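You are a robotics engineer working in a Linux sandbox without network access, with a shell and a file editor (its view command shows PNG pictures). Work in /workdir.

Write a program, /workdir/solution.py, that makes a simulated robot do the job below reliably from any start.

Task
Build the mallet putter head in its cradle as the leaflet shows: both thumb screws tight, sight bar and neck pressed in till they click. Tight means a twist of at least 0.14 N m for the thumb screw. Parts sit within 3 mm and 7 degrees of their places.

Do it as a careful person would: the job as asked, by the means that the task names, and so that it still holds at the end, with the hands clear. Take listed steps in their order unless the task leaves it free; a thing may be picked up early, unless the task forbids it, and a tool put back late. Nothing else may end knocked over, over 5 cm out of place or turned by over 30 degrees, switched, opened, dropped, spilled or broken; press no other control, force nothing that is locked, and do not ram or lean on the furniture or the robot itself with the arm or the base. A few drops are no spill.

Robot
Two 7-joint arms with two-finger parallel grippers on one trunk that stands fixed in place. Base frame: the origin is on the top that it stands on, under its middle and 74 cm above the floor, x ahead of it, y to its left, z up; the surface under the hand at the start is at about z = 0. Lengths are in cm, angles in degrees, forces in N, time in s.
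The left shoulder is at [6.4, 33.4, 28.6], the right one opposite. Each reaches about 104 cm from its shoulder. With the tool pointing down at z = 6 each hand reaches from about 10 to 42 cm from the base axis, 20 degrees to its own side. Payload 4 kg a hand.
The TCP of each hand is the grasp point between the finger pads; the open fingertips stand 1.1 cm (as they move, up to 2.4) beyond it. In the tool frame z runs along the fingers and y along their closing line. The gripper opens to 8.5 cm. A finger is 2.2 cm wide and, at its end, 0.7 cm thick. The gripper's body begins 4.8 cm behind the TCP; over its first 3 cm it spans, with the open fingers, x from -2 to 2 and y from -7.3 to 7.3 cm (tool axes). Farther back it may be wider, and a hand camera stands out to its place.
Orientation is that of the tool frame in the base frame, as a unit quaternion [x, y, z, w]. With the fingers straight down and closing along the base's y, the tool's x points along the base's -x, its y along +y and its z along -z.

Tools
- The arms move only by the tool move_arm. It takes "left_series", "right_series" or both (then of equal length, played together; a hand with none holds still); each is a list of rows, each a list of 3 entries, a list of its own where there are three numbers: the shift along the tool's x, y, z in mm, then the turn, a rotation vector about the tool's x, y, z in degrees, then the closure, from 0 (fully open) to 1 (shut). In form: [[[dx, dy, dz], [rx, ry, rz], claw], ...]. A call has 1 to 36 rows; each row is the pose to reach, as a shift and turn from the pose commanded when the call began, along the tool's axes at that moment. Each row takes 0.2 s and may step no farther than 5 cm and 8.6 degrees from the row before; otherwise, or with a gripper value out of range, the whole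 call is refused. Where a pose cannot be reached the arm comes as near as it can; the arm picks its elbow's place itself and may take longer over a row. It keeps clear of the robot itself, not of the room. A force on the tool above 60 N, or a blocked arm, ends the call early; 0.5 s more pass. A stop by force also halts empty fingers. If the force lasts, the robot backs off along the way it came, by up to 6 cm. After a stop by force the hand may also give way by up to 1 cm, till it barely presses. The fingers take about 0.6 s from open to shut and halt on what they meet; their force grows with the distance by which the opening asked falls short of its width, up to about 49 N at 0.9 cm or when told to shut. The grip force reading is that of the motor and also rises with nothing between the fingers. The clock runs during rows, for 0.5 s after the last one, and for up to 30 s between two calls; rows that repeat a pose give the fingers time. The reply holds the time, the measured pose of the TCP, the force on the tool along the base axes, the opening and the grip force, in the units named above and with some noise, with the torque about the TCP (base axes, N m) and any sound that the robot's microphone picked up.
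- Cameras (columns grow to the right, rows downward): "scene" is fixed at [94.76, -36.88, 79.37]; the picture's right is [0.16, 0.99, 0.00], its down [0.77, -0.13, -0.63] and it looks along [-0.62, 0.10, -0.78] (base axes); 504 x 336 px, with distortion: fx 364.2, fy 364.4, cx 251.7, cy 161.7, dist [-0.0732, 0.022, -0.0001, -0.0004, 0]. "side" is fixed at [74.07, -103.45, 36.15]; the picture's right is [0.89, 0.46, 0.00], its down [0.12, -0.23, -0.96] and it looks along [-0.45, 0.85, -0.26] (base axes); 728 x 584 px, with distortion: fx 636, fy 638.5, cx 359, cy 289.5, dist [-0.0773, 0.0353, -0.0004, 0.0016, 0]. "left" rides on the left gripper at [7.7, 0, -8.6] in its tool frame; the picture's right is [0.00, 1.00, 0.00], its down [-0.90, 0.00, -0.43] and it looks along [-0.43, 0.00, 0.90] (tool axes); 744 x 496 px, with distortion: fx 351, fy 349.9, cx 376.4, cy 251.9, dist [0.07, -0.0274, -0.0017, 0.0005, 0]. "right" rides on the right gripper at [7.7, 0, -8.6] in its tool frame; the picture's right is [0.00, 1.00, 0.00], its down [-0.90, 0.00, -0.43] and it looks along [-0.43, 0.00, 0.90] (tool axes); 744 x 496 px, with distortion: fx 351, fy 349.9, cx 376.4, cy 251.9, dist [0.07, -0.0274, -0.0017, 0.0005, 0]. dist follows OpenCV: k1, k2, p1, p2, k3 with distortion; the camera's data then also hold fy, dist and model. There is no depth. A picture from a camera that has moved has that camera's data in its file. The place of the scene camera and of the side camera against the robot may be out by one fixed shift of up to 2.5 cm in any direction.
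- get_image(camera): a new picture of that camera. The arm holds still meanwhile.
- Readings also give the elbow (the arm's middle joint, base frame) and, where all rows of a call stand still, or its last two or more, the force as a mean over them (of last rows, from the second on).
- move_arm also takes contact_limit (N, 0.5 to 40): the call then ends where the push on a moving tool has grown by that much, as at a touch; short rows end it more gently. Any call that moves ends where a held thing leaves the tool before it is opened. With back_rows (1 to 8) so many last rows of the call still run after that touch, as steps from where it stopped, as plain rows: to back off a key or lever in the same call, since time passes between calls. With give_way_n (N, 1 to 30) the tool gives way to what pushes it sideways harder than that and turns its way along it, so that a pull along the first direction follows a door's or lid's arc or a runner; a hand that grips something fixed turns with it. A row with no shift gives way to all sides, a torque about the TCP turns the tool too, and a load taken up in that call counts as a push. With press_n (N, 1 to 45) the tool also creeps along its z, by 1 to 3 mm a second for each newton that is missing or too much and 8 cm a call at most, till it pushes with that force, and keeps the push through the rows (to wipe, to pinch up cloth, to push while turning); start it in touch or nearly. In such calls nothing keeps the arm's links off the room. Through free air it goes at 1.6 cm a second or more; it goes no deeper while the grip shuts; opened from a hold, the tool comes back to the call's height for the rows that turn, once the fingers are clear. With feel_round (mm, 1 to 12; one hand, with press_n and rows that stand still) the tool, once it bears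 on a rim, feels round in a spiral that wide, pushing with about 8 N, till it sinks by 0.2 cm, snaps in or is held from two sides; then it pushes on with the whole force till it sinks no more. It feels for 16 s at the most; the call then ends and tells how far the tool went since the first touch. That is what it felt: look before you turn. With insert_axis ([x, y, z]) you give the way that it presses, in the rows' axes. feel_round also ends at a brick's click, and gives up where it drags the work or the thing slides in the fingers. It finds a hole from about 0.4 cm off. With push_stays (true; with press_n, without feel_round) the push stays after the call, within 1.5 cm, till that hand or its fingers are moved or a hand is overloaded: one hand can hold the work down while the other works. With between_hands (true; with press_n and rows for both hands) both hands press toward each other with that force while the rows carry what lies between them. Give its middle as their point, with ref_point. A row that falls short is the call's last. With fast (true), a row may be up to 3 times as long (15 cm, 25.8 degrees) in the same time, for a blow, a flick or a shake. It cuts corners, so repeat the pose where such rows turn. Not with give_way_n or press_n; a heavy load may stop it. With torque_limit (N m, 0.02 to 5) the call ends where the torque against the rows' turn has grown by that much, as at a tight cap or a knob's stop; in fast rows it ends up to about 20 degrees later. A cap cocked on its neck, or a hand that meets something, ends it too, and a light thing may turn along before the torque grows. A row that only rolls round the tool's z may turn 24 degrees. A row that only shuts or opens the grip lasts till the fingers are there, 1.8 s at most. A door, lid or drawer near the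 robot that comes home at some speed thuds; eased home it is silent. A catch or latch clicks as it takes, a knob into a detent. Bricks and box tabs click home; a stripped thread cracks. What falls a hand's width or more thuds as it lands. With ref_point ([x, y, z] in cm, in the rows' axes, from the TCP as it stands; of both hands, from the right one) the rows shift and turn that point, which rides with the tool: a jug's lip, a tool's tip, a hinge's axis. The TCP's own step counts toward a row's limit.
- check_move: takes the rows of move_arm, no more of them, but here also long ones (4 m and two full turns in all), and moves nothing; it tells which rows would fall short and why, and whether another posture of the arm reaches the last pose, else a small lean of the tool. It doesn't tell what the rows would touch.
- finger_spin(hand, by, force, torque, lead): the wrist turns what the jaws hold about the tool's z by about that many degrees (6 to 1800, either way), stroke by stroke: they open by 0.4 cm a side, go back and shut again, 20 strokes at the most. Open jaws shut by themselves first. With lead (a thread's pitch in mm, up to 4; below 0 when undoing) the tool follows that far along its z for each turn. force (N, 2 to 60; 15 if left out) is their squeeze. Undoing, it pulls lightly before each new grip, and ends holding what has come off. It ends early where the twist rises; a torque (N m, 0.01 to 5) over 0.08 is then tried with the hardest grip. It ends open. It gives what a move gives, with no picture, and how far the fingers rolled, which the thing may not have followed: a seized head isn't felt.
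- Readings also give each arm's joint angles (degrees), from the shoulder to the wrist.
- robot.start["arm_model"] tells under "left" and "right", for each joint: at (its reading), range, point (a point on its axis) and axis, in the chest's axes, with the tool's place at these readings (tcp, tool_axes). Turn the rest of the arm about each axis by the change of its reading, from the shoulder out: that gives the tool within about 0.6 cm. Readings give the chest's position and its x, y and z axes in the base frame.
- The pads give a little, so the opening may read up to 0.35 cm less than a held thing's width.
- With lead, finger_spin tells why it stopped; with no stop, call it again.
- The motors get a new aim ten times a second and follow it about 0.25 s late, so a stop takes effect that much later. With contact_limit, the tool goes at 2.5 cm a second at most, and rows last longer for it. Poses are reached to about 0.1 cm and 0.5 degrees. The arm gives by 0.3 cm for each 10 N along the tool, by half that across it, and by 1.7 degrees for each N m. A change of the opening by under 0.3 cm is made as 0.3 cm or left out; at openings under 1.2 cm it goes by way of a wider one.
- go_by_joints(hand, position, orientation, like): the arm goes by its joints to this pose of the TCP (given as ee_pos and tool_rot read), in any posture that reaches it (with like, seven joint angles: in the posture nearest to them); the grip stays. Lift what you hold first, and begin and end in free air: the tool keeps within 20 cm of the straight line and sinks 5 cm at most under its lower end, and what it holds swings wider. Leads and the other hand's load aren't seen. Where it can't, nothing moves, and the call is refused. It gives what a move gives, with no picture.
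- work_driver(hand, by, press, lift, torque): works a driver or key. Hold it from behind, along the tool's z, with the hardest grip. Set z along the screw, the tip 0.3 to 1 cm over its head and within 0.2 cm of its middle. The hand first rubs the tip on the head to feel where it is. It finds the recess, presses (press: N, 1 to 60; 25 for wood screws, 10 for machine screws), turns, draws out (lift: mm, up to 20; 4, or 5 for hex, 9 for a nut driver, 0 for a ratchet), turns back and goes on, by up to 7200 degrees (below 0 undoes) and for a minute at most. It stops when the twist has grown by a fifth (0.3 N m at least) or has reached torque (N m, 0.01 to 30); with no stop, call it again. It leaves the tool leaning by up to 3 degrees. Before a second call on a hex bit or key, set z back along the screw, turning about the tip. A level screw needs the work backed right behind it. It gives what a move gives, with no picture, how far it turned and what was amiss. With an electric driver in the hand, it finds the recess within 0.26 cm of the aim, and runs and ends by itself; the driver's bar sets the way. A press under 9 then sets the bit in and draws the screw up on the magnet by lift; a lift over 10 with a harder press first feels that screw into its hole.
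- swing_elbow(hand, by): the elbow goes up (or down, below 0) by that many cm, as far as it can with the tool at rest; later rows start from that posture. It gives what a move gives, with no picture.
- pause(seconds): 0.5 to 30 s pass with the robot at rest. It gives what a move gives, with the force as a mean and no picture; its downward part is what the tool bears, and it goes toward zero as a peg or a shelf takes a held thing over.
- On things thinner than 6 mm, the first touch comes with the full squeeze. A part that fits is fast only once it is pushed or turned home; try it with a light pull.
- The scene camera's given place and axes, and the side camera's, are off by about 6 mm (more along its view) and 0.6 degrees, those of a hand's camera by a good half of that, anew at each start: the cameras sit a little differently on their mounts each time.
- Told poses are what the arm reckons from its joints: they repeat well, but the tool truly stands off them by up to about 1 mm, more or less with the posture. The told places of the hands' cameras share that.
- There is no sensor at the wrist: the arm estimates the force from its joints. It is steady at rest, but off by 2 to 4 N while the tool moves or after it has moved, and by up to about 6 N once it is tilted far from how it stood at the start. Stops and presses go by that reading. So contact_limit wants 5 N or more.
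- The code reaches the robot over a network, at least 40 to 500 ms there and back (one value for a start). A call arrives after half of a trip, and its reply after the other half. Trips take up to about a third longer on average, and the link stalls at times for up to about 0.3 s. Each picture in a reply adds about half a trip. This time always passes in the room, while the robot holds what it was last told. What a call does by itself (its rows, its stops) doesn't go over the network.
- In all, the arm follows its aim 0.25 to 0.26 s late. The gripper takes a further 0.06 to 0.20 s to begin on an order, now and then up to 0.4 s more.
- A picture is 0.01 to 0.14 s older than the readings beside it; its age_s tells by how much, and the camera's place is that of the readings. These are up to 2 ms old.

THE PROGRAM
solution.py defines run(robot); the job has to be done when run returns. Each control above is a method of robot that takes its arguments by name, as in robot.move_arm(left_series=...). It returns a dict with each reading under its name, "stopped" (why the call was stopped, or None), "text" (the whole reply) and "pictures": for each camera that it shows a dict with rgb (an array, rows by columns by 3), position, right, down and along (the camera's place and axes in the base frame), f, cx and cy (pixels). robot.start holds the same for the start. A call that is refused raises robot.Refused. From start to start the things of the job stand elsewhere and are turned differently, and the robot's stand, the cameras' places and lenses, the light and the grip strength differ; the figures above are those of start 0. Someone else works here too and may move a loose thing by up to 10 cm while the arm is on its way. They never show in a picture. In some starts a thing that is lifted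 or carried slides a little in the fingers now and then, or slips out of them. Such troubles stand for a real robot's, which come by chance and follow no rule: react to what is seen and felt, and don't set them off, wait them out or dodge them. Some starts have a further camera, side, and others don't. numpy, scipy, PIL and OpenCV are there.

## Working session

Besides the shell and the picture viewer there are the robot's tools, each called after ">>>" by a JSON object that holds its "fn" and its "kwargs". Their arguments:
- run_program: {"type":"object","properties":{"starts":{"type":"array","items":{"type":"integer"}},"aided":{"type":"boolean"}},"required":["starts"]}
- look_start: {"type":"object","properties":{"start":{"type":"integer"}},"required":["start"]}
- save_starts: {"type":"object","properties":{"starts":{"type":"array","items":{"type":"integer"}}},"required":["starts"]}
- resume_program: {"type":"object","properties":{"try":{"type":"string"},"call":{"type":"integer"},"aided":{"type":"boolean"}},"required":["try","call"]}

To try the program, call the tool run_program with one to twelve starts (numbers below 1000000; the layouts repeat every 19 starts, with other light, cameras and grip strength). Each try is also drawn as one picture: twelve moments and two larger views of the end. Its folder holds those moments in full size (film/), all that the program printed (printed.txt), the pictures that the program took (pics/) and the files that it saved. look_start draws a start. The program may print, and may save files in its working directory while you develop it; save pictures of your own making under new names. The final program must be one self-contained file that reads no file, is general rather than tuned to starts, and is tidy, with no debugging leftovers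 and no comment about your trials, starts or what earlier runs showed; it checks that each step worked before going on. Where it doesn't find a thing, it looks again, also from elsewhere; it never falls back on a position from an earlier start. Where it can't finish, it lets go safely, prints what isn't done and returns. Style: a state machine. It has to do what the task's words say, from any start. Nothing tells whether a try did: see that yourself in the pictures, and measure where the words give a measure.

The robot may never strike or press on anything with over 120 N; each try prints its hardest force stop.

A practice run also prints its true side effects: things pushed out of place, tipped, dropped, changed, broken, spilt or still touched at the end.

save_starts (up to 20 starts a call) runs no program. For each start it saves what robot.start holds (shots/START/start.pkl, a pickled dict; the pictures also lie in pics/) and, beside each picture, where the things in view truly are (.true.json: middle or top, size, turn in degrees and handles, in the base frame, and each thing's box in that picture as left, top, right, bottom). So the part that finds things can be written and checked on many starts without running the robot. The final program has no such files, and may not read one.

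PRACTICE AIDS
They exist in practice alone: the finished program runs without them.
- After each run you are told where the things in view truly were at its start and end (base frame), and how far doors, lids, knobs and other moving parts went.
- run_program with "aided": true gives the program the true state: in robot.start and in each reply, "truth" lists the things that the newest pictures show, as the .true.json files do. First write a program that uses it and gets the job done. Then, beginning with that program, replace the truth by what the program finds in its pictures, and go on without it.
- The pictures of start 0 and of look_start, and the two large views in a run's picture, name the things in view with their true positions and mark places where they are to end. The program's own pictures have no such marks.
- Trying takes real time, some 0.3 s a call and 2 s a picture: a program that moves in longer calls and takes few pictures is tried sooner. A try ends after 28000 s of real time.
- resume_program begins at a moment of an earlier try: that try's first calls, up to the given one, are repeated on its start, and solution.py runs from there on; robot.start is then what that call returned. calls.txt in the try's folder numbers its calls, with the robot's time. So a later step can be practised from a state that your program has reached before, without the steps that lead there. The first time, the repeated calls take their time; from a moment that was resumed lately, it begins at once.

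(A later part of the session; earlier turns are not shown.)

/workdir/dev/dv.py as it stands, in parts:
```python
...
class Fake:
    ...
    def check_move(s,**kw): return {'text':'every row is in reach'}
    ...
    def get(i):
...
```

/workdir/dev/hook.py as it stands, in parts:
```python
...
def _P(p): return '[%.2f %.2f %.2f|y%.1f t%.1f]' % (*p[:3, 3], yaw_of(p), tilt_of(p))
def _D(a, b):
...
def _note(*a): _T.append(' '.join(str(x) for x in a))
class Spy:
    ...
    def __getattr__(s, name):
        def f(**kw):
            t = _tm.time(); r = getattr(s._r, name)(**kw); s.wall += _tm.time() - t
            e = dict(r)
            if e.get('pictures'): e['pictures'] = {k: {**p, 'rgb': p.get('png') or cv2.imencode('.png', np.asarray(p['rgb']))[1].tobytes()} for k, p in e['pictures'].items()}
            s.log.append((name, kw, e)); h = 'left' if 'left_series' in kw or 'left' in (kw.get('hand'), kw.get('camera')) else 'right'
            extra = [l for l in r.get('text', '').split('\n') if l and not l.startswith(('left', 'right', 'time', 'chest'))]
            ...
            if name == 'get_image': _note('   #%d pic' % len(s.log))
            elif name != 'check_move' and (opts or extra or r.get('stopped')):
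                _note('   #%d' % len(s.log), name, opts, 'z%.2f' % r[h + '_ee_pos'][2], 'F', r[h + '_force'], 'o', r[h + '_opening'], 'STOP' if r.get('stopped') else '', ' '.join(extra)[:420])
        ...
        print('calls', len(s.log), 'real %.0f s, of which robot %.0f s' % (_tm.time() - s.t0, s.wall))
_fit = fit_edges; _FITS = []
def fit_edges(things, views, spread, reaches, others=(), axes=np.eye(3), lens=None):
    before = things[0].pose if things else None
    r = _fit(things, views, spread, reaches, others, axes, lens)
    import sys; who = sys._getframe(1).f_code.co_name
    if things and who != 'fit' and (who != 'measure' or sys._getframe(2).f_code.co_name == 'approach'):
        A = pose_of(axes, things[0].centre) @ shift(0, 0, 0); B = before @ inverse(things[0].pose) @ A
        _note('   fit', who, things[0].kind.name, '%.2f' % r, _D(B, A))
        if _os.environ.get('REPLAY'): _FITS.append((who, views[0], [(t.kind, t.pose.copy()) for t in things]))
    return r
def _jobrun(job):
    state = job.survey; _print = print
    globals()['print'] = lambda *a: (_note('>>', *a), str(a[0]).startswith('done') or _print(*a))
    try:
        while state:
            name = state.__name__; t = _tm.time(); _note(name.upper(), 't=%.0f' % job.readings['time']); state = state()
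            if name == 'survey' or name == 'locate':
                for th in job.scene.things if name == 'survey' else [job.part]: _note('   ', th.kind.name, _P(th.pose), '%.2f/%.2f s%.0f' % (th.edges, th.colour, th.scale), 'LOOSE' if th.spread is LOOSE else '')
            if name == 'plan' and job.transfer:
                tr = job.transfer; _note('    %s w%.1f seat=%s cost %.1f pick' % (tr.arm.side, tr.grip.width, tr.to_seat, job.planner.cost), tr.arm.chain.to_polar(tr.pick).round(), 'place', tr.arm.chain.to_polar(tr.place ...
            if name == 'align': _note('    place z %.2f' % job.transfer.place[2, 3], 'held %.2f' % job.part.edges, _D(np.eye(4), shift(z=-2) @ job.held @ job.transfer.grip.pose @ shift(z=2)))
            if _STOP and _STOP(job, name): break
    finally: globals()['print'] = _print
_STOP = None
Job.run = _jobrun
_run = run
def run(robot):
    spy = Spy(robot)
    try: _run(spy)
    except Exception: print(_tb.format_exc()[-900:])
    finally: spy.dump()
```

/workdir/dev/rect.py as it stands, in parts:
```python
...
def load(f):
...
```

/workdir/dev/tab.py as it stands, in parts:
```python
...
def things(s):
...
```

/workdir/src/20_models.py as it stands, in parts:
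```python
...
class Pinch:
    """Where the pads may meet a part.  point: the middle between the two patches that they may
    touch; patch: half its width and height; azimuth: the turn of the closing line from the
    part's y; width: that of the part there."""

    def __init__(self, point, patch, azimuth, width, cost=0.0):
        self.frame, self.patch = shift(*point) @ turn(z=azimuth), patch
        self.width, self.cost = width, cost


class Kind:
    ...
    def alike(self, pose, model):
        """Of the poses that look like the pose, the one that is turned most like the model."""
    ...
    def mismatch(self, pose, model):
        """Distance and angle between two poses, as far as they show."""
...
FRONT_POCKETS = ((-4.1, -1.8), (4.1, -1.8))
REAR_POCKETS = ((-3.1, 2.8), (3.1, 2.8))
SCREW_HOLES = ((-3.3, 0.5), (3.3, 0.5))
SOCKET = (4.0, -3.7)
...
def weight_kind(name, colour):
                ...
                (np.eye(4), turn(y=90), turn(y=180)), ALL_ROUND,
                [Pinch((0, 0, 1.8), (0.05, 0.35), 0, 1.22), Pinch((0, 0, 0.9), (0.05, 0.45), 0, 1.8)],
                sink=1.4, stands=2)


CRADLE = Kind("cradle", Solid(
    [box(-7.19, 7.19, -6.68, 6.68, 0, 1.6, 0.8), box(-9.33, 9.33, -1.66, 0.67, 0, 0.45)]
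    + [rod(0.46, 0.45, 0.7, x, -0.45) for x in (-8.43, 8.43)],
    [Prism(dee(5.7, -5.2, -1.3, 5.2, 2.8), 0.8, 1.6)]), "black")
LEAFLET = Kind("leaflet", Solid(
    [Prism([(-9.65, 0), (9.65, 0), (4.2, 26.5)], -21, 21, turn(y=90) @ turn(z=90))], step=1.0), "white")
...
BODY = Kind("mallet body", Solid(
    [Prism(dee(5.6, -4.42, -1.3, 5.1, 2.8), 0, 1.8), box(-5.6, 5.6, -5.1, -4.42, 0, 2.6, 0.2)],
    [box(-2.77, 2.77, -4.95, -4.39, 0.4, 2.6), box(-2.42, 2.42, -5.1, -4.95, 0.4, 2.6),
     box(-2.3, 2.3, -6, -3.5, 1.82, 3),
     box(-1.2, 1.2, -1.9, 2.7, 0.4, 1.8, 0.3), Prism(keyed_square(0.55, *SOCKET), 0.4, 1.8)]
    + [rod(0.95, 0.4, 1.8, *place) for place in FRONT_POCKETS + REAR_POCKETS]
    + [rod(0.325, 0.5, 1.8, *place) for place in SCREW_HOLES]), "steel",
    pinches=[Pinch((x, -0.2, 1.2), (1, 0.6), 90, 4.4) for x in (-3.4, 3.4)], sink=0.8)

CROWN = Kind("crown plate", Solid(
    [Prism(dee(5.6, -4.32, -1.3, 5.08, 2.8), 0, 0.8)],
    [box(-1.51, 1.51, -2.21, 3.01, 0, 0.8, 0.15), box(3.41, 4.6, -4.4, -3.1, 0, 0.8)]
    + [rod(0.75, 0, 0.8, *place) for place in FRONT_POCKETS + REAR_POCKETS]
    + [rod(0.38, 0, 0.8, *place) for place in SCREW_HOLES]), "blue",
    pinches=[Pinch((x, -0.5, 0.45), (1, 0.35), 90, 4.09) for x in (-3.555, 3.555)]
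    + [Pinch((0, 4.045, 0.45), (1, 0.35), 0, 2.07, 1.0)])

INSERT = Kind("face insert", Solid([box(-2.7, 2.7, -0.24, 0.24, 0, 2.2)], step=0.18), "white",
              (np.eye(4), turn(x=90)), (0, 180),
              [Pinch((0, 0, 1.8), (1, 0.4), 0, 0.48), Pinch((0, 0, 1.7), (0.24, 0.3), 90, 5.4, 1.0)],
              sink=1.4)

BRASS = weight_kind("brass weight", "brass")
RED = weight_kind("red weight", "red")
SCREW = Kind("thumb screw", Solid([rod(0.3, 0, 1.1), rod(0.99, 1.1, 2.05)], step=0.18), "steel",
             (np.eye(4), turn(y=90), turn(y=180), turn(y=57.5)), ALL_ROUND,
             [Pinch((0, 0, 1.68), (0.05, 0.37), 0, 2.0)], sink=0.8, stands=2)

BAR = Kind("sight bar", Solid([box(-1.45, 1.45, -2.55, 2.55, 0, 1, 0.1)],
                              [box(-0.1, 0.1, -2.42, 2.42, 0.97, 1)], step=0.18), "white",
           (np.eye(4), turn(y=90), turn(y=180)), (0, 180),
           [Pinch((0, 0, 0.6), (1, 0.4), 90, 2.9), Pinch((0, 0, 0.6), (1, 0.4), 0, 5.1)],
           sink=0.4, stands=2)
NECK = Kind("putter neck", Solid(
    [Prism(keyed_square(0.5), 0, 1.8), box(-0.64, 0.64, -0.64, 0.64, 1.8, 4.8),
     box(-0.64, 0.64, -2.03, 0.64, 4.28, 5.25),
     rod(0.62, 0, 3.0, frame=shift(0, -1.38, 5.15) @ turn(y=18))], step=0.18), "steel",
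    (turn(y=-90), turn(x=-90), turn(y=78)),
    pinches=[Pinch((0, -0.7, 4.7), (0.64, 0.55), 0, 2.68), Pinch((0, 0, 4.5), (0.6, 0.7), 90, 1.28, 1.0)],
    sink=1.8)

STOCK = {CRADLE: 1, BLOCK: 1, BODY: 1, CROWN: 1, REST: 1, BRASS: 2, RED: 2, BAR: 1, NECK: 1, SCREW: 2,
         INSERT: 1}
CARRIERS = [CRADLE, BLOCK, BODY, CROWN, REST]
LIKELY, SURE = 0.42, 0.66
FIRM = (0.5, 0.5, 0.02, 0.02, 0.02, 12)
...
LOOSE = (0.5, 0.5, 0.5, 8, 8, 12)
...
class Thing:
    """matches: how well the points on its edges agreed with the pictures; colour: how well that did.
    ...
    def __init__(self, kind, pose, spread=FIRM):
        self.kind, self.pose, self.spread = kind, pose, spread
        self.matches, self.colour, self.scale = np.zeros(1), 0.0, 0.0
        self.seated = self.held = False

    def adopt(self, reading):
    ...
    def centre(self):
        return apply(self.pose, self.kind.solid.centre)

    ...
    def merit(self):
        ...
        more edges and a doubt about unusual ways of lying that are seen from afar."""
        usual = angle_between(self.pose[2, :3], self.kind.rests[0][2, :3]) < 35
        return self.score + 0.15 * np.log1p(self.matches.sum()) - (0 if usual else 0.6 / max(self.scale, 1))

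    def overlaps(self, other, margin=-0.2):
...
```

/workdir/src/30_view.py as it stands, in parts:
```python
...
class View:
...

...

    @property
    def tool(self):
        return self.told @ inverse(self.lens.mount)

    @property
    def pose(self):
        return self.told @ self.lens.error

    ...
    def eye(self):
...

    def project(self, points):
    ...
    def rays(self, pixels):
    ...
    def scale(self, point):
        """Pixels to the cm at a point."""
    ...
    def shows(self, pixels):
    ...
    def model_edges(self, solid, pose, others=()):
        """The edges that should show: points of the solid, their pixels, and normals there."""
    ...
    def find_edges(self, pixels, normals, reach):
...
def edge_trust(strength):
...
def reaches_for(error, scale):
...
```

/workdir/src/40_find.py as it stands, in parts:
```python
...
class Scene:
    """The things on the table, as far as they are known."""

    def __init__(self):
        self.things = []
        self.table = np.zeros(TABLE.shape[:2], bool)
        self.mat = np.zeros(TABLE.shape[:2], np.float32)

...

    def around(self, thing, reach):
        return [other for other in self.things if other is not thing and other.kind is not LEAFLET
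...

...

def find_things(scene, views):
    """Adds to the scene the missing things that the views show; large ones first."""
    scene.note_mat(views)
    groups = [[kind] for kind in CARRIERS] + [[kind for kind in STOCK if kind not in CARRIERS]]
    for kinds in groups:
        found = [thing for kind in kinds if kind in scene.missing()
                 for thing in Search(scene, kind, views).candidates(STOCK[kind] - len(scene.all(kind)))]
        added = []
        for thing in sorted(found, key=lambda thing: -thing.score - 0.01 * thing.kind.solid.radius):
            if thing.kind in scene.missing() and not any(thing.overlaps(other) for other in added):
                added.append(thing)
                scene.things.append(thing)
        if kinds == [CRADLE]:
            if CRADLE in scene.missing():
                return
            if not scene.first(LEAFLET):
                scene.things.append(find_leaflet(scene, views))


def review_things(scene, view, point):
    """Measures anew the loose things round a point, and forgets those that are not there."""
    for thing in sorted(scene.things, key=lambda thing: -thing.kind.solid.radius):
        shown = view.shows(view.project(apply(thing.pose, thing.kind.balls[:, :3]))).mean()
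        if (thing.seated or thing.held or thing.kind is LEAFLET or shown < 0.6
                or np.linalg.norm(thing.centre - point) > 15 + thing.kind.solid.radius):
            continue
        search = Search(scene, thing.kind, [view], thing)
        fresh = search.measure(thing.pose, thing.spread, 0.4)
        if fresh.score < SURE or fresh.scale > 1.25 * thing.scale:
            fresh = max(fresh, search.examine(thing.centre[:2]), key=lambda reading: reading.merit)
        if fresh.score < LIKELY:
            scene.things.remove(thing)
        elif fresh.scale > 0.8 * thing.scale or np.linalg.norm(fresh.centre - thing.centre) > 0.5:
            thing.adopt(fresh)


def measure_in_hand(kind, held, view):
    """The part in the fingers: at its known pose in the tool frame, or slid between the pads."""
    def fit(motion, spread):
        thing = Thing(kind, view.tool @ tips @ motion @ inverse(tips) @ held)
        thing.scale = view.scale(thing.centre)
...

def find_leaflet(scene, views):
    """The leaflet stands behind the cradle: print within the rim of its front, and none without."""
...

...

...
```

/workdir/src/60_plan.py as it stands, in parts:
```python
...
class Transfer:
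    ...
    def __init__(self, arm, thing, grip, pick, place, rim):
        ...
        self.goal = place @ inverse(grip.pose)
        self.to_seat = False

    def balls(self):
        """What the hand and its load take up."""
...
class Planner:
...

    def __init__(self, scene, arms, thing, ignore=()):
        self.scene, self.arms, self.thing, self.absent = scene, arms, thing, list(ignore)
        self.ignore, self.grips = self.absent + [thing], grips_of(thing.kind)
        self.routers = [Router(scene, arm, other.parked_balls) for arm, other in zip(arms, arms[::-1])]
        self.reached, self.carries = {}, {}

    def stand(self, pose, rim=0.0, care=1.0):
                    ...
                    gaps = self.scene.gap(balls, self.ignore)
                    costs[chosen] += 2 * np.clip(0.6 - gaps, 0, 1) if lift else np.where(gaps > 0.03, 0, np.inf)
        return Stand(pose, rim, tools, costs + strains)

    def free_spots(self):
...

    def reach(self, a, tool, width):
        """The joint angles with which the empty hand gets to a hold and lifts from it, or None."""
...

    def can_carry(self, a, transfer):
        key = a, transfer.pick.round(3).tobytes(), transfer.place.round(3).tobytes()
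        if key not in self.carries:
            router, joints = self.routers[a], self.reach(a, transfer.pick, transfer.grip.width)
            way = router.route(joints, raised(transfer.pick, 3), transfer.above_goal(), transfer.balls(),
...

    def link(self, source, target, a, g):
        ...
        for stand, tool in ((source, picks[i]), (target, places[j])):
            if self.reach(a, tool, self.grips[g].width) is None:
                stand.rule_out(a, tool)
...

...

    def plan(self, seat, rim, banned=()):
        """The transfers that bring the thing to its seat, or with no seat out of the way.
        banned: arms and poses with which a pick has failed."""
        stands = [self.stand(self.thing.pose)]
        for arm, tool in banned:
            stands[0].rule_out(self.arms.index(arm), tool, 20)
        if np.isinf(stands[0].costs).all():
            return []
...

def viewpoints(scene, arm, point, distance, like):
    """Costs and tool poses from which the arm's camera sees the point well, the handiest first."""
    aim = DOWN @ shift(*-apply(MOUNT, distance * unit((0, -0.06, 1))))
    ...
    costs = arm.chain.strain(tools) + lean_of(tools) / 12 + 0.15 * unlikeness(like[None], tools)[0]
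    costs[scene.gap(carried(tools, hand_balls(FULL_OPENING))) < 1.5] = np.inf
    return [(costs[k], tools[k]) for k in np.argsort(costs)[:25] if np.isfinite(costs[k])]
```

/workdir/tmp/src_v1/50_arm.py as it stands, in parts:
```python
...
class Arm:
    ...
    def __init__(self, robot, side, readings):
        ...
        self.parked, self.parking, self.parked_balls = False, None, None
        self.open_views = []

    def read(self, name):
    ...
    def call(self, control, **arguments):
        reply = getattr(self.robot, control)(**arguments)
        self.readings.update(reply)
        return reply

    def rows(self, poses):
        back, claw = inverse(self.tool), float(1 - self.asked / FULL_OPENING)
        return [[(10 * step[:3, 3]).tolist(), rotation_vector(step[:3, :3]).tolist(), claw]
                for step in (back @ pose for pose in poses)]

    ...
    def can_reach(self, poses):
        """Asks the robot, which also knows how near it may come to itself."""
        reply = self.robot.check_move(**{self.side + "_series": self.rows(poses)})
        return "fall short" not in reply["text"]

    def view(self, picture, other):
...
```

View /workdir/start0/pics/000_scene.png

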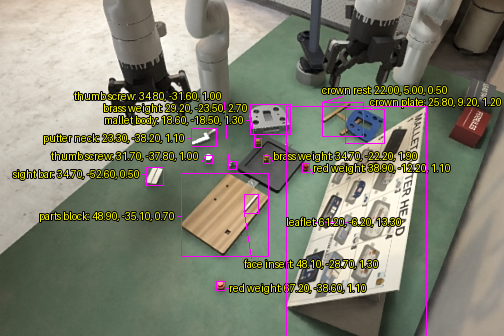

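```bash
cd /workdir && export OMP_NUM_THREADS=1 OPENBLAS_NUM_THREADS=1; cat dev/tab.py; python3 dev/tab.py 2>&1 | cut -c1-420 | head -40
```

```text
import json,glob
sh={'mallet body':'B','face insert':'I','brass weight':'Wb','red weight':'Wr','crown plate':'C','thumb screw':'S','sight bar':'Sb','putter neck':'N','leaflet':'L','parts block':'Bl','crown rest':'R'}
def things(s):
    T=[]
    for f in sorted(glob.glob(f'/workdir/shots/{s}/pics/*.true.json')):
        for t in json.load(open(f))['things']:
            if not any(u['name']==t['name'] and u['centre']==t['centre'] for u in T): T.append(t)
    return T
if __name__=='__main__':
  for s in range(19):
    T=things(s); T.sort(key=lambda t:list(sh).index(t['name']) if t['name'] in sh else 99)
    print(s,' '.join('%s(%.0f,%.0f,%.1f|%d%s)'%(sh.get(t['name'],t['name']),*t['centre'],t['yaw'],'/%d'%t['tilt'] if t['tilt'] else '') for t in T))
0 B(19,-18,1.3|90) I(48,-29,1.3|-45) Wb(35,-22,1.9|34) Wb(29,-24,2.7|97) Wr(67,-39,1.1|92) Wr(39,-12,1.1|-117) C(26,9,1.2|137/8) S(35,-32,1.0|-32/90) S(32,-38,1.0|-50) Sb(35,-53,0.5|68) N(23,-38,1.1|163/90) L(61,-6,13.3|-32) Bl(49,-35,0.7|-45) R(22,5,0.5|-59)
1 B(31,16,1.3|-97) I(30,-21,1.3|-91) Wb(13,-15,1.1|-172) Wb(27,-9,1.7|14/90) Wr(35,-21,1.1|-132) Wr(20,-11,2.7|93) C(38,39,0.4|-127) S(14,9,1.0|-89) S(37,-9,1.0|134) Sb(32,-42,0.5|-169) N(7,-15,1.1|-21/90) L(53,2,13.3|-82) Bl(26,-26,0.7|-91) R(28,30,0.5|-90) ferrules carton(67,40,2.8|-93)
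2 B(14,-13,1.3|-121) I(32,-42,1.3|-87) Wb(28,-10,1.1|24) Wb(19,-44,1.1|75) Wr(37,-30,1.1|86) Wr(19,-26,1.1|-71) C(34,24,1.0|151/6) S(37,-34,1.0|-1) S(38,-10,1.0|149) Sb(27,-25,2.1|11) N(40,-21,1.1|139/90) L(56,-23,13.3|-95) Bl(29,-47,0.7|-87) R(33,14,0.5|-90) ferrules carton(72,25,2.8|-93) masking tape(70,-63,1.3|-90)
3 B(22,3,1.3|111) I(38,-33,1.3|-101) Wb(25,-12,2.7|-99) Wb(39,-18,1.1|-29) Wr(16,-38,1.1|-138) Wr(19,-8,1.1|-117) C(39,38,0.4|0) S(40,-7,1.0|-51) S(33,-19,0.8|-5/57) Sb(27,-19,1.4|-115/28) N(9,-15,1.1|-46/90) L(56,-21,13.3|-90) Bl(33,-37,0.7|-101) R(33,24,0.5|-90) masking tape(70,-53,1.3|-90) mug(58,-73,4.8|-50)
4 B(14,-18,1.3|-96) I(54,-32,1.3|-54) Wb(25,-6,1.1|156) Wb(66,-36,1.1|149) Wr(51,-53,1.1|-162) Wr(40,-40,1.1|-14) C(15,14,1.1|99/5) S(32,-9,1.0|106) S(29,-26,1.0|-66) Sb(34,-38,0.5|-31) N(21,-29,1.1|25/90) L(52,-3,13.3|-49) Bl(54,-39,0.7|-54)
5 B(17,-4,1.3|57) I(46,-27,1.3|-39) Wb(54,-21,1.1|22) Wb(56,-26,1.1|-95) Wr(44,-47,1.1|21) Wr(43,-15,1.1|121) C(0,19,1.2|0/7) S(30,-2,1.0|70) S(40,-22,1.0|130/180) Sb(29,-38,0.5|-157) N(53,-34,4.3|-39/3) L(42,6,13.3|-43) Bl(47,-33,0.7|-39) masking tape(87,-16,1.3|-45)
6 B(28,10,1.3|-168) I(38,-31,1.3|-97) Wb(29,-8,1.9|24) Wb(20,-25,1.1|6) Wr(17,-40,1.1|177) Wr(42,-12,1.1|53) C(24,38,0.4|-27) S(26,-22,1.0|-10) S(40,-2,1.0|166) Sb(21,-7,0.5|-169) N(21,-18,1.1|-25/90) L(58,-3,13.3|-98) Bl(34,-36,0.7|-97) R(33,24,0.5|-90) masking tape(70,-53,1.3|-90)
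7 B(13,-17,1.3|-54) I(35,-51,1.3|-91) Wb(25,-32,2.7|-99) Wb(25,-28,2.7|99) Wr(41,-52,1.1|48) Wr(31,-28,1.9|47) C(32,8,1.1|148/9) S(14,-34,1.0|96) S(20,-35,1.0|76) Sb(18,-51,0.5|141) N(39,-38,1.1|121/90) L(58,-21,13.3|-78) Bl(31,-56,0.7|-91) R(28,1,0.5|-107)
8 B(20,10,1.3|-79) I(32,-30,1.3|-91) Wb(20,-2,1.1|109) Wb(22,-18,0.9|-118/90) Wr(22,-14,0.9|176/90) Wr(21,-9,0.9|68/90) C(35,23,1.2|73/10) S(32,2,1.0|-88/180) S(9,-26,1.0|41) Sb(15,-22,0.5|-143) N(43,-28,1.1|136/90) L(58,-12,13.3|-84) Bl(28,-35,0.7|-91) R(40,21,0.5|-108) masking tape(70,-53,1.3|-90) mug(58,-73,4.8|-50)
9 B(31,17,1.3|132) I(34,-18,1.3|-90) Wb(22,3,1.1|-5) Wb(27,-2,1.9|-49) Wr(17,-28,1.1|-134) Wr(30,-9,1.9|33) C(26,42,1.0|15/7) S(44,-24,1.0|-141) S(39,-9,1.0|20) Sb(26,-29,1.9|0) N(13,-18,1.1|-25/90) L(58,8,13.3|-81) Bl(30,-23,0.7|-90) R(33,34,0.5|-90)
10 B(15,9,1.3|44) I(34,-32,1.3|-89) Wb(17,-36,1.1|-38) Wb(28,-16,2.7|-95) Wr(40,-44,1.1|80) Wr(40,-36,1.1|-180) C(48,18,0.4|-62) S(35,-21,1.0|-74) S(19,-9,1.0|-66) Sb(40,-6,0.5|-147) N(10,-20,1.1|-106/90) L(57,-22,13.3|-97) Bl(30,-37,0.7|-89) mug(58,-73,4.8|-50) masking tape(70,-53,1.3|-90) shaft shims carton(72,-70,2.8|-95)
11 B(28,-7,1.3|105) I(51,-32,1.3|-37) Wb(42,-27,1.9|118) Wb(41,-45,1.1|-26) Wr(45,-19,1.1|-157) Wr(24,-25,1.1|109) C(6,-16,0.4|146) S(26,-32,1.0|174) S(62,-20,1.0|102) Sb(28,-39,0.5|-138) N(40,-52,1.1|-173/90) L(49,4,13.3|-46) Bl(53,-38,0.7|-37)
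12 B(23,-5,1.3|-106) I(40,-41,1.3|-123) Wb(26,-23,1.7|82/90) Wb(16,-32,1.1|3) Wr(19,-38,1.1|176) Wr(32,-10,1.1|78) C(41,20,1.0|49/5) S(42,-22,1.0|103) S(42,-28,1.0|-73) Sb(34,-16,2.1|48) N(15,-20,1.1|159/90) L(57,-17,13.3|-92) Bl(34,-43,0.7|-123) R(33,14,0.5|-90)
13 B(15,2,1.3|-159) I(35,-30,1.3|-94) Wb(43,-7,1.1|122) Wb(36,-15,2.7|-177) Wr(27,-9,1.9|-109) Wr(28,-14,1.9|-158) C(26,34,0.9|33/6) S(21,-9,1.0|-73) S(41,-31,1.0|150) Sb(8,-22,0.5|-148) N(40,-9,1.1|140/90) L(58,-13,13.3|-86) Bl(31,-34,0.7|-94) R(33,24,0.5|-90) masking tape(70,-53,1.3|-90)
14 B(17,17,1.3|72) I(34,-30,1.3|-93) Wb(19,-14,1.1|128) Wb(31,-9,1.9|-75) Wr(42,-36,1.1|-168) Wr(39,-20,1.1|103) C(34,21,1.2|80/8) S(35,-2,1.0|84) S(38,-15,1.0|29) Sb(28,-19,1.0|-93/11) N(16,-32,1.1|-65/90) L(57,-19,13.3|-95) Bl(30,-35,0.7|-93) R(34,29,0.5|-114) masking tape(70,-53,1.3|-90) mug(58,-73,4.8|-50)
15 B(21,-10,1.3|-144) I(47,-36,1.3|-31) Wb(38,-18,1.9|-134) Wb(35,-36,1.1|33) Wr(34,-19,1.9|61) Wr(26,-18,1.1|127) C(19,21,0.4|120) S(18,-23,1.0|158) S(38,-30,1.0|-90) Sb(43,-24,2.1|161) N(55,-29,1.1|148/90) L(59,-4,13.3|-52) Bl(49,-42,0.7|-31)
16 B(16,-3,1.3|65) I(44,-24,1.3|-45) Wb(33,-22,0.9|-37/90) Wb(23,-13,1.9|-154) Wr(28,-26,1.1|-65) Wr(50,-22,1.1|-128) C(27,17,0.4|137) S(35,-39,1.0|-82) S(47,-13,1.0|-20) Sb(37,-15,2.1|149) N(32,-1,1.1|164/90) L(53,-0,13.3|-45) Bl(44,-30,0.7|-45)
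17 B(12,3,1.3|96) I(33,-27,1.3|-88) Wb(20,-16,1.1|-139) Wb(44,-34,1.1|139) Wr(41,-43,1.1|-21) Wr(35,-1,0.9|-81/90) C(24,25,1.0|-170/5) S(41,-12,1.0|109) S(39,-18,1.0|-97) Sb(18,-38,0.5|141) N(12,-14,1.1|163/90) L(56,-3,13.3|-95) Bl(29,-32,0.7|-88) R(33,24,0.5|-90) mug(58,-73,4.8|-50) masking tape(70,-53,1.3|-90)
18 B(19,3,1.3|15) I(29,-39,1.3|-100) Wb(35,-20,1.1|135) Wb(36,-40,1.1|31) Wr(21,-25,1.1|-145) Wr(24,-18,1.9|24) C(7,18,0.4|-46) S(36,-6,1.0|175) S(37,-30,1.0|-35) Sb(12,-13,0.5|41) N(33,-26,1.1|170/90) L(52,-17,13.3|-94) Bl(24,-43,0.7|-100) masking tape(65,-58,1.3|-90) mug(53,-78,4.8|-50) shaft shims carton(67,-75,2.8|-95)
```

```bash
cd /workdir && sed -n 1,200p runs/010_start30/trace.txt | cut -c1-260 | tail -n 120
```

```text
    brass weight [41.31 -45.16 -0.00|y-0.3 t0.0] 0.62/0.68 s18 
PLAN t=122
    right w1.2 seat=True cost 0.4 pick [ 37. -19.   4.  -0.  -0.  49.] place [29. 28.  5.  0. -0.  2.] [31.42 -19.31 1.11|y-150.0 t0.0]
APPROACH t=122
   #62 pic
   fit measure brass weight 0.56 (+0.05 -0.01 -0.00|-0.0 +0.0 +3.2)
PICK t=125
   #64 move_arm {'contact_limit': 10} z3.85 F [-1.9, -0.7, 0.1] o 3.29  
CARRY t=133
ALIGN t=136
   #70 pic
   fit anchor cradle 0.70 (-0.03 +0.01 +0.01|+0.0 +0.0 +0.0)
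    place z 5.00 held 0.69 (+0.04 -0.01 -0.01|-0.1 -6.2 +0.0)
SET_DOWN t=136
   #75 move_arm {'contact_limit': 8} z5.13 F [-2.0, 0.8, 0.8] o 1.27 STOP stopped in row 10 (right hand): the force on the tool changed by as much as was asked; the commanded pose now lies on the row's line, as far along as the tool got
FASTEN t=147
CHECK t=147
   #79 pic
   fit anchor cradle 0.77 (+0.02 +0.04 -0.01|+0.0 +0.0 +0.1)
   fit check brass weight 0.69 (+0.05 +0.01 -0.03|+0.0 +0.0 -0.0)
>> done: brass weight into the left front pocket
CHOOSE t=148
LOCATE t=148
   #82 pic
    brass weight [41.41 -27.67 2.75|y-174.8 t180.0] 0.79/0.34 s18 
PLAN t=156
    right w1.8 seat=False cost 14.7 pick [ 54. -10.   3.  22.  39. -29.] place [ 40.  44.   3. -45.  -1. -89.] [50.59 -20.49 0.90|y-116.6 t90.0]
APPROACH t=156
   #84 pic
   fit measure brass weight 0.26 (-0.02 +0.01 +0.00|+0.0 -0.0 +0.2)
>> brass weight into the right front pocket: the brass weight does not lie as it did
LOCATE t=163
   #86 pic
    brass weight [40.98 -26.40 1.30|y-54.2 t90.0] 0.33/0.61 s18 
PLAN t=169
    right w1.2 seat=True cost 7.1 pick [ 41. -17.   3.  26.  15. -59.] place [  37.   62.    5.  -51.   32. -122.] [37.21 -25.07 1.12|y120.1 t0.1]
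APPROACH t=169
   #88 pic
   fit measure brass weight 0.45 (+0.15 -0.03 +0.00|+0.0 +0.0 -7.0)
>> brass weight into the right front pocket: the brass weight does not lie as it did
LOCATE t=174
   #90 pic
    brass weight [41.49 -28.15 1.50|y-96.7 t90.0] 0.43/0.47 s18 
PLAN t=179
    right w1.8 seat=False cost 15.7 pick [ 41. -25.   3.  39.  23. -60.] place [ 40.  45.   3. -45.  -0.  90.] [50.59 -20.49 0.90|y-116.6 t90.0]
APPROACH t=179
   #92 pic
   fit measure brass weight 0.52 (+0.01 +0.30 +0.00|-0.0 -0.0 -2.1)
>> brass weight into the right front pocket: the brass weight does not lie as it did
LOCATE t=184
   #94 pic
    brass weight [41.85 -27.86 1.53|y-132.5 t102.5] 0.59/0.49 s18 LOOSE
PLAN t=190
    right w1.8 seat=False cost 14.6 pick [ 46. -11.   3.  23.  22. -46.] place [ 40.  45.   3. -45.  -0.  90.] [50.59 -20.49 0.90|y-116.6 t90.0]
APPROACH t=190
   #96 pic
   fit measure brass weight 0.47 (-0.01 +0.03 -0.16|-3.4 -1.4 -0.5)
   fit measure brass weight 0.32 (-0.05 -0.00 +0.00|-0.2 -0.7 +0.1)
>> brass weight into the right front pocket: the brass weight does not lie as it did
LOCATE t=195
   #98 pic
    brass weight [41.90 -27.89 1.68|y-129.8 t101.4] 0.50/0.51 s18 LOOSE
PLAN t=199
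    right w1.8 seat=False cost 12.7 pick [ 42.  -4.   4.  14.  12. -50.] place [ 41.  35.   3. -30.  -5. 100.] [50.59 -20.49 0.90|y-113.3 t90.0]
APPROACH t=199
   #100 pic
   fit measure brass weight 0.56 (+0.03 -0.13 +0.20|-1.5 +0.4 +3.1)
   fit measure brass weight 0.52 (+0.00 -0.02 +0.01|+0.5 +0.4 -0.1)
PICK t=204
   #102 move_arm {'contact_limit': 10} z3.62 F [-2.6, -0.1, 1.2] o 3.77  
CARRY t=213
ALIGN t=220
   #110 pic
    place z 2.78 held 0.47 (-0.03 +0.00 -0.00|-0.0 -0.1 -0.0)
SET_DOWN t=220
   #115 move_arm {'contact_limit': 8} z2.81 F [-0.3, 0.3, 1.8] o 1.75  
CHOOSE t=229
LOCATE t=229
   #120 pic
    brass weight [51.29 -21.23 -0.00|y0.6 t0.0] 0.60/0.70 s18 
PLAN t=238
    right w1.2 seat=True cost 0.0 pick [  47.   15.    4.    0.    0. -119.] place [  32.   14.    5.    0.   -0. -119.] [37.21 -25.07 1.12|y75.1 t0.1]
APPROACH t=238
   #122 pic
   fit measure brass weight 0.61 (-0.05 +0.00 -0.00|+0.0 -0.0 -0.6)
PICK t=242
   #124 move_arm {'contact_limit': 10} z3.89 F [-1.9, 0.1, 1.0] o 3.19  
CARRY t=251
ALIGN t=253
   #131 pic
   fit anchor cradle 0.70 (-0.01 -0.03 -0.03|+0.0 +0.0 -0.0)
    place z 5.02 held 0.73 (-0.07 +0.01 +0.04|+0.4 -6.2 -0.1)
SET_DOWN t=253
   #136 move_arm {'contact_limit': 8} z5.17 F [-2.2, 0.7, 7.1] o 1.27  
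FASTEN t=264
CHECK t=264
   #140 pic
   fit anchor cradle 0.78 (+0.01 -0.02 +0.01|+0.0 +0.0 +0.0)
   fit check brass weight 0.57 (-0.00 -0.06 -0.01|+0.1 +0.2 +0.0)
>> done: brass weight into the right front pocket
CHOOSE t=265
LOCATE t=265
   #143 pic
    red weight [44.88 -18.62 2.15|y177.2 t180.0] 0.62/0.88 s18 
PLAN t=274
    right w1.8 seat=False cost 18.7 pick [41. 20.  3.  0.  0. 22.] place [47. 15.  3.  0.  0. 30.] [51.35 -21.25 2.15|y45.0 t180.0]
APPROACH t=274
   #145 pic
   fit measure red weight 0.55 (+0.04 -0.01 -0.00|-0.0 +0.0 -1.1)
PICK t=279
   #147 move_arm {'contact_limit': 10} z3.23 F [-1.1, -0.8, 0.1] o 3.77  
CARRY t=289
ALIGN t=290
   #154 pic
    place z 3.14 held 0.58 (+0.16 +0.00 -0.03|+0.2 -4.8 +0.0)
SET_DOWN t=290
   #159 move_arm {'contact_limit': 8} z3.32 F [-1.7, -1.2, 3.4] o 1.8  
CHOOSE t=299
LOCATE t=299
   #163 pic
```

```bash
cd /workdir && grep -h -E "press_n|finger_spin|left the|leaves|slip" runs/01*/trace.txt runs/009*/trace.txt | cut -c1-520 | head -14; python3 - <<'E'
import pickle
log=pickle.load(open('runs/010_start22/log.pk','rb'))
for i,(n,k,r) in enumerate(log):
    if k.get('press_n')==45:
        for j in range(i-1,i+3):
            n,k,r=log[j]; h='left' if 'left_series' in k else 'right'
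            print(j,n,[x[0] for x in k.get(h+'_series',[])][-1:],r.get(h+'_ee_pos'),r.get(h+'_force'),[x for x in r if not x.startswith(('left','right','chest'))])
E
```

```text
   #119 move_arm {'press_n': 12, 'feel_round': 3} z5.10 F [1.5, 1.9, 0.0] o 1.29 STOP the right tool went since the first touch: [-0.28, 0.08, -1.39] stopped in row 3 (right hand): it sank and bears again, or is held from two sides; the commanded pose is now the measured one
   #142 move_arm {'press_n': 12, 'feel_round': 3} z5.06 F [3.3, 1.2, 0.7] o 1.29 STOP the right tool went since the first touch: [-0.26, 0.0, -1.4] stopped in row 3 (right hand): it sank and bears again, or is held from two sides; the commanded pose is now the measured one
   #167 move_arm {'press_n': 12, 'feel_round': 3} z5.05 F [0.1, 0.1, 0.6] o 1.29 STOP the left tool went since the first touch: [0.18, 0.37, -1.39] stopped in row 3 (left hand): it sank and bears again, or is held from two sides; the commanded pose is now the measured one
   #258 move_arm {'press_n': 12, 'feel_round': 3} z6.22 F [0.3, -0.5, -2.2] o 1.98 STOP the left tool went since the first touch: [-0.22, 0.09, -0.85] stopped in row 3 (left hand): it sank and bears again, or is held from two sides; the commanded pose is now the measured one
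   #259 finger_spin {'hand': 'left', 'by': 1800, 'force': 20, 'torque': 0.2, 'lead': 1} z6.17 F [-2.5, 0.8, -0.7] o 2.93  fingers rolled: 970.0 strokes: 6
   #285 finger_spin {'hand': 'right', 'by': 1800, 'force': 20, 'torque': 0.2, 'lead': 1} z6.44 F [0.9, 0.3, -1.2] o 2.93  fingers rolled: 1000.0 strokes: 6
   #316 move_arm {'press_n': 45} z6.76 F [-9.0, 12.6, 45.1] o 0.0  
   #70 move_arm {} z6.70 F [0.5, -0.3, 2.2] o 0.0 STOP stopped in row 1 (right hand): the held thing left the tool; the commanded pose is now the measured one
   #74 move_arm {'press_n': 12, 'feel_round': 3} z5.79 F [0.8, 1.4, 7.7] o 0.0  the right tool went since the first touch: [0.13, -0.35, -0.04]
>> brass weight into the left front pocket: the brass weight slipped out of the fingers
   #97 move_arm {'press_n': 12, 'feel_round': 3} z7.19 F [0.0, -0.2, 8.4] o 1.27  the right tool went since the first touch: [0.09, -0.26, 0.01] stops so far: 1, the hardest at 60 N
   #50 move_arm {'press_n': 12, 'feel_round': 3} z5.04 F [-1.8, 0.8, 1.5] o 0.43 STOP the right tool went since the first touch: [-0.2, -0.05, -1.41] stopped in row 3 (right hand): it sank and bears again, or is held from two sides; the commanded pose is now the measured one
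   #180 move_arm {'press_n': 12, 'feel_round': 3} z5.53 F [-0.9, 1.3, 0.9] o 1.27 STOP the right tool went since the first touch: [0.31, 0.0, -0.95] stopped in row 3 (right hand): it sank and bears again, or is held from two sides; the commanded pose is now the measured one
   #204 move_arm {'press_n': 12, 'feel_round': 3} z5.13 F [1.1, 0.2, 1.8] o 1.27 STOP the left tool went since the first touch: [0.17, 0.15, -1.35] stopped in row 3 (left hand): it sank and bears again, or is held from two sides; the commanded pose is now the measured one
315 move_arm [[-3.6964550155328446, -0.7971314884676417, 53.533903004571556]] [30.85, -10.19, 6.78] [-1.8, -0.4, 1.7] ['stopped', 'text', 'time', 'truth', 'pictures']
316 move_arm [[0.0, 0.0, 0.0]] [30.87, -10.22, 6.76] [-9.0, 12.6, 45.1] ['stopped', 'text', 'time', 'truth', 'pictures']
317 move_arm [[0.21203958312286275, -0.043032092017867285, -59.999219780758395]] [30.79, -10.09, 10.39] [-0.7, 3.0, -1.5] ['stopped', 'text', 'time', 'truth', 'pictures']
318 move_arm [[8.779960805512026, 4.414640577947075, -31.034698232436746]] [30.45, -11.03, 13.55] [-1.0, -0.5, -2.3] ['stopped', 'text', 'time', 'truth', 'pictures']
```

```bash
cd /workdir && cp -r src tmp/src_v2 && python3 - <<'E'
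import re
def sub(f,a,b,n=1):
    s=open(f).read(); assert s.count(a)>=1,(f,a); open(f,'w').write(s.replace(a,b) if n==0 else s.replace(a,b,n))
M='src/20_models.py'
sub(M,'''    touch; patch: half its width and height; azimuth: the turn of the closing line from the
    part's y; width: that of the part there."""

    def __init__(self, point, patch, azimuth, width, cost=0.0):
        self.frame, self.patch = shift(*point) @ turn(z=azimuth), patch
''','''    touch; patch: half its width and height; axis: that of the part along which the jaws shut;
    width: that of the part there."""

    def __init__(self, point, patch, axis, width, cost=0.0):
        facing = {"x": turn(z=90), "y": turn(), "z": turn(x=90)}[axis]
        self.frame, self.patch = shift(*point) @ facing, patch
''')
sub(M,'''                [Pinch((0, 0, 1.8), (0.05, 0.35), 0, 1.22), Pinch((0, 0, 0.9), (0.05, 0.45), 0, 1.8)],
                sink=1.4, stands=2)''','''                [Pinch((0, 0, 1.8), (0.05, 0.35), "y", 1.22),
                 Pinch((0, 0, 0.9), (0.05, 0.45), "y", 1.8),
                 Pinch((0, 0, 1.075), (0.4, 0.4), "z", 2.15, 1.0)], sink=1.4, stands=2)''')
sub(M,'(1, 0.6), 90, 4.4)','(1, 0.6), "x", 4.4)')
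sub(M,'(1, 0.35), 90, 4.09)','(1, 0.35), "x", 4.09)')
sub(M,'(1, 0.35), 0, 2.07, 1.0)','(1, 0.35), "y", 2.07, 1.0)')
sub(M,'''[Pinch((0, 0, 1.8), (1, 0.4), 0, 0.48), Pinch((0, 0, 1.7), (0.24, 0.3), 90, 5.4, 1.0)],
              sink=1.4)''','''[Pinch((0, 0, 1.8), (1, 0.4), "y", 0.48),
               Pinch((0, 0, 1.7), (0.24, 0.3), "x", 5.4, 1.0)], sink=1.4)''')
sub(M,'[Pinch((0, 0, 1.68), (0.05, 0.37), 0, 2.0)]','[Pinch((0, 0, 1.6), (0.05, 0.45), "y", 2.0)]')
sub(M,'(1, 0.4), 90, 2.9), Pinch((0, 0, 0.6), (1, 0.4), 0, 5.1)]','(1, 0.4), "x", 2.9), Pinch((0, 0, 0.6), (1, 0.4), "y", 5.1)]')
sub(M,'''    pinches=[Pinch((0, -0.7, 4.7), (0.64, 0.55), 0, 2.68), Pinch((0, 0, 4.5), (0.6, 0.7), 90, 1.28, 1.0)],
    sink=1.8)''','''    pinches=[Pinch((0, -0.7, 4.7), (0.64, 0.55), "y", 2.68),
             Pinch((0, 0, 4.5), (0.6, 0.7), "x", 1.28, 1.0),
             Pinch((0, 0, 2.9), (0.6, 1.0), "y", 1.28, 0.7),
             Pinch((0.6, -1.38, 7.0), (0.1, 0.8), "y", 1.24, 2.0)], sink=1.8)''')
sub(M,'''        self.kind, self.pose, self.spread = kind, pose, spread
''','''        self.kind, self.solid, self.pose, self.spread = kind, kind.solid, pose, spread
''')
sub(M,'return apply(self.pose, self.kind.solid.centre)','return apply(self.pose, self.solid.centre)')
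sub(M,'''    @property
    def merit(self):''','''    @property
    def usual(self):
        """Whether it lies the usual way up."""
        return angle_between(self.pose[2, :3], self.kind.rests[0][2, :3]) < 35

    @property
    def merit(self):''')
sub(M,'''        usual = angle_between(self.pose[2, :3], self.kind.rests[0][2, :3]) < 35
        return self.score + 0.15 * np.log1p(self.matches.sum()) - (0 if usual else 0.6 / max(self.scale, 1))
''','''        doubt = 0 if self.usual else 0.6 / max(self.scale, 1)
        return self.score + 0.15 * np.log1p(self.matches.sum()) - doubt
''')
sub(M,'LIKELY, SURE = 0.42, 0.66','LIKELY, CLEAR, SURE = 0.42, 0.57, 0.66')
for f in ('src/20_models.py','src/30_view.py','src/40_find.py','src/60_plan.py'):
    s=open(f).read(); s=re.sub(r'\b(thing|other|a|b|but)\.kind\.solid',r'\1.solid',s); open(f,'w').write(s)

F='src/40_find.py'
s=open(F).read()
a=s.index('def find_things'); b=s.index('def find_leaflet')
s=s[:a]+'''def find_things(scene, views):
    """Adds to the scene the missing things that the views show, large ones first.  A thing that
    has been seen only dimly gives way to a better find."""
    scene.note_mat(views)
    groups = [[kind] for kind in CARRIERS] + [[kind for kind in STOCK if kind not in CARRIERS]]
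    for kinds in groups:
        found = [thing for kind in kinds if scene.wanted(kind)
                 for thing in Search(scene, kind, views).candidates(scene.wanted(kind))]
        added = []
        for thing in sorted(found, key=lambda thing: -thing.score - 0.01 * thing.solid.radius):
            if scene.refutes(thing) or any(thing.overlaps(other) for other in added + scene.all(thing.kind)):
                continue
            if thing.kind not in scene.missing():
                weakest = min(scene.all(thing.kind), key=lambda other: other.score + other.seated)
                if weakest.seated or weakest.score > min(CLEAR, thing.score - 0.05):
                    continue
                scene.things.remove(weakest)
            added.append(thing)
            scene.things.append(thing)
        if kinds == [CRADLE]:
            if CRADLE in scene.missing():
                return
            if not scene.first(LEAFLET):
                scene.things.append(find_leaflet(scene, views))


def review_things(scene, views, point):
    """Measures anew the loose things round a point, and forgets those that are not there."""
    view = views[-1]
    for thing in sorted(scene.things, key=lambda thing: -thing.solid.radius):
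        shown = view.shows(view.project(apply(thing.pose, thing.kind.balls[:, :3]))).mean()
        if (thing.seated or thing.held or thing.kind is LEAFLET or shown < 0.6
                or np.linalg.norm(thing.centre - point) > 15 + thing.solid.radius):
            continue
        search = Search(scene, thing.kind, views, thing)
        fresh = search.measure(thing.pose, thing.spread, 0.4)
        if fresh.score < SURE or fresh.scale > 1.25 * thing.scale:
            fresh = max(fresh, search.examine(thing.centre[:2]), key=lambda reading: reading.merit)
        if fresh.score < LIKELY:
            scene.things.remove(thing)
            scene.phantoms.append(thing)
        elif fresh.scale > 0.8 * thing.scale or np.linalg.norm(fresh.centre - thing.centre) > 0.5:
            thing.adopt(fresh)


class Imprint:
    """The edges of a thing just where one picture shows them; it stands in for the thing's solid."""

    def __init__(self, thing, view, centre):
        points, pixels, normals = view.model_edges(thing.solid, thing.pose)
        offsets, strength = view.find_edges(pixels, normals, 2.5)
        depths = np.linalg.norm(apply(thing.pose, points) - view.eye, axis=1)[:, None]
        pixels, plain = pixels + offsets[:, None] * normals, edge_trust(strength) > 0.3
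        here, beside = (apply(inverse(thing.pose), view.eye + depths * view.rays(at))[plain]
                        for at in (pixels, pixels + normals[:, ::-1] * (-1, 1)))
        self.points, self.tangents, self.centre = here, unit(beside - here), centre

    def visible_edges(self, _):
        return self.points, self.tangents


class Hold:
    """A part in the fingers.  pose: the part's in the tool frame."""

    def __init__(self, kind, pose, view):
        """view: a picture taken as the jaws have just shut."""
        self.kind, self.pads = kind, shift(z=tip_reach(view.opening) - 0.4)
        part = self.fit(kind.solid, pose, view, (0.15, 0.03, 0.04, 1, 2, 1))
        self.pose = inverse(view.tool) @ part.pose
        self.imprint = Imprint(part, view, (inverse(self.pose) @ self.pads)[:3, 3])

    def fit(self, solid, pose, view, spread):
        part = Thing(self.kind, view.tool @ pose)
        part.solid = solid
        reaches = reaches_for(0.2, view.scale(part.centre))
        part.matches = fit_edges([part], [view], spread, reaches, axes=view.tool[:3, :3])
        return part

    def follow(self, view):
        """Finds out from a later picture whether the part has slid between the pads, and how."""
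        starts = [self.pads @ shift(*-drop * view.tool[2, :3] * (1, 0, 1)) @ turn(y=angle)
                  @ inverse(self.pads) @ self.pose for drop in (0, 0.3, 0.6) for angle in (-9, 0, 9)]
        firm = self.fit(self.imprint, self.pose, view, (0.02, 0.02, 0.02, 0.3, 0.3, 0.3))
        slid = max((self.fit(self.imprint, start, view, (0.12, 0.02, 0.25, 1, 5, 1)) for start in starts),
                   key=lambda part: part.edges)
        if slid.edges > firm.edges + 0.05:
            self.pose = inverse(view.tool) @ slid.pose


'''+s[b:]
s=s.replace('''        self.things = []
        self.table''','''        self.things, self.phantoms = [], []
        self.table''')
s=s.replace('''    def around(self''','''    def wanted(self, kind):
        """How many of the kind are still to be seen clearly."""
        return STOCK[kind] - sum(thing.seated or thing.score > CLEAR for thing in self.all(kind))

    def loose(self):
        return [thing for thing in self.things if thing.kind.pinches and not thing.seated]

    def refutes(self, reading):
        """Whether a dim reading is no better than one there that has proved false."""
        return any(phantom.kind is reading.kind and np.linalg.norm(phantom.centre - reading.centre) < 2
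                   and reading.score < CLEAR and reading.scale < 1.1 * phantom.scale
                   for phantom in self.phantoms)

    def around(self''')
s=s.replace('''    """The things on the table, as far as they are known."""''','''    """The things on the table, as far as they are known.  phantoms: those that were not there
    when they were looked at again."""''')
open(F,'w').write(s)

P='src/60_plan.py'
sub(P,'''                    costs[chosen] += 2 * np.clip(0.6 - gaps, 0, 1) if lift else np.where(gaps > 0.03, 0, np.inf)
''','''                    if lift:
                        crowding = np.clip(3.5 - ball_gap(balls, self.bases), 0, None)
                        costs[chosen] += 2 * np.clip(0.6 - gaps, 0, 1) + crowding
                    else:
                        costs[chosen] += np.where(gaps > 0.03, 0, np.inf)
''')
sub(P,'''        self.reached, self.carries = {}, {}
''','''        self.bases = np.vstack([arm.parked_balls[:6] for arm in arms])
        self.reached, self.carries = {}, {}
''')
sub(P,'''    def __init__(self, scene, arms, thing, ignore=()):
        self.scene, self.arms, self.thing, self.absent = scene, arms, thing, list(ignore)
        self.ignore, self.grips = self.absent + [thing], grips_of(thing.kind)
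''','''    def __init__(self, scene, arms, thing, banned=(), ignore=()):
        """banned: arms and poses with which a hold has failed."""
        self.scene, self.arms, self.thing, self.banned = scene, arms, thing, banned
        self.ignore, self.grips = [thing, *ignore], grips_of(thing.kind)
''')
sub(P,'''        return Stand(pose, rim, tools, costs + strains)
''','''        stand = Stand(pose, rim, tools, costs + strains)
        for arm, tool in self.banned:
            stand.rule_out(self.arms.index(arm), tool, 20)
        return stand
''')
sub(P,'''    def plan(self, seat, rim, banned=()):
        """The transfers that bring the thing to its seat, or with no seat out of the way.
        banned: arms and poses with which a pick has failed."""
        stands = [self.stand(self.thing.pose)]
        for arm, tool in banned:
            stands[0].rule_out(self.arms.index(arm), tool, 20)
''','''    def plan(self, seat=None, rim=0.0):
        """The transfers that bring the thing to its seat, or with no seat out of the way."""
        stands = [self.stand(self.thing.pose)]
''')
s=open(P).read()
a=s.index('    def reach(self'); b=s.index('    def can_carry')
s=s[:a]+'''    def reach(self, a, tool, grip):
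        """The joint angles with which the empty hand gets to a hold and lifts from it, or None."""
        key = a, grip, tool.round(3).tobytes()
        if key not in self.reached:
            arm, router, ajar = self.arms[a], self.routers[a], hand_balls(grip.width + LEAST_SLACK)
            entry = line(hover_of(tool), tool, 1.0)
            balls = carried(entry, ajar)
            own = self.thing.solid.distance(apply(grip.pose @ inverse(tool), balls[..., :3])) - balls[..., 3]
            way = (min(self.scene.gap(balls, self.ignore).min(), own.min()) > 0.03
                   and router.route(arm.joints, arm.tool, hover_of(tool), ajar, self.ignore, TRAVEL_HEIGHT))
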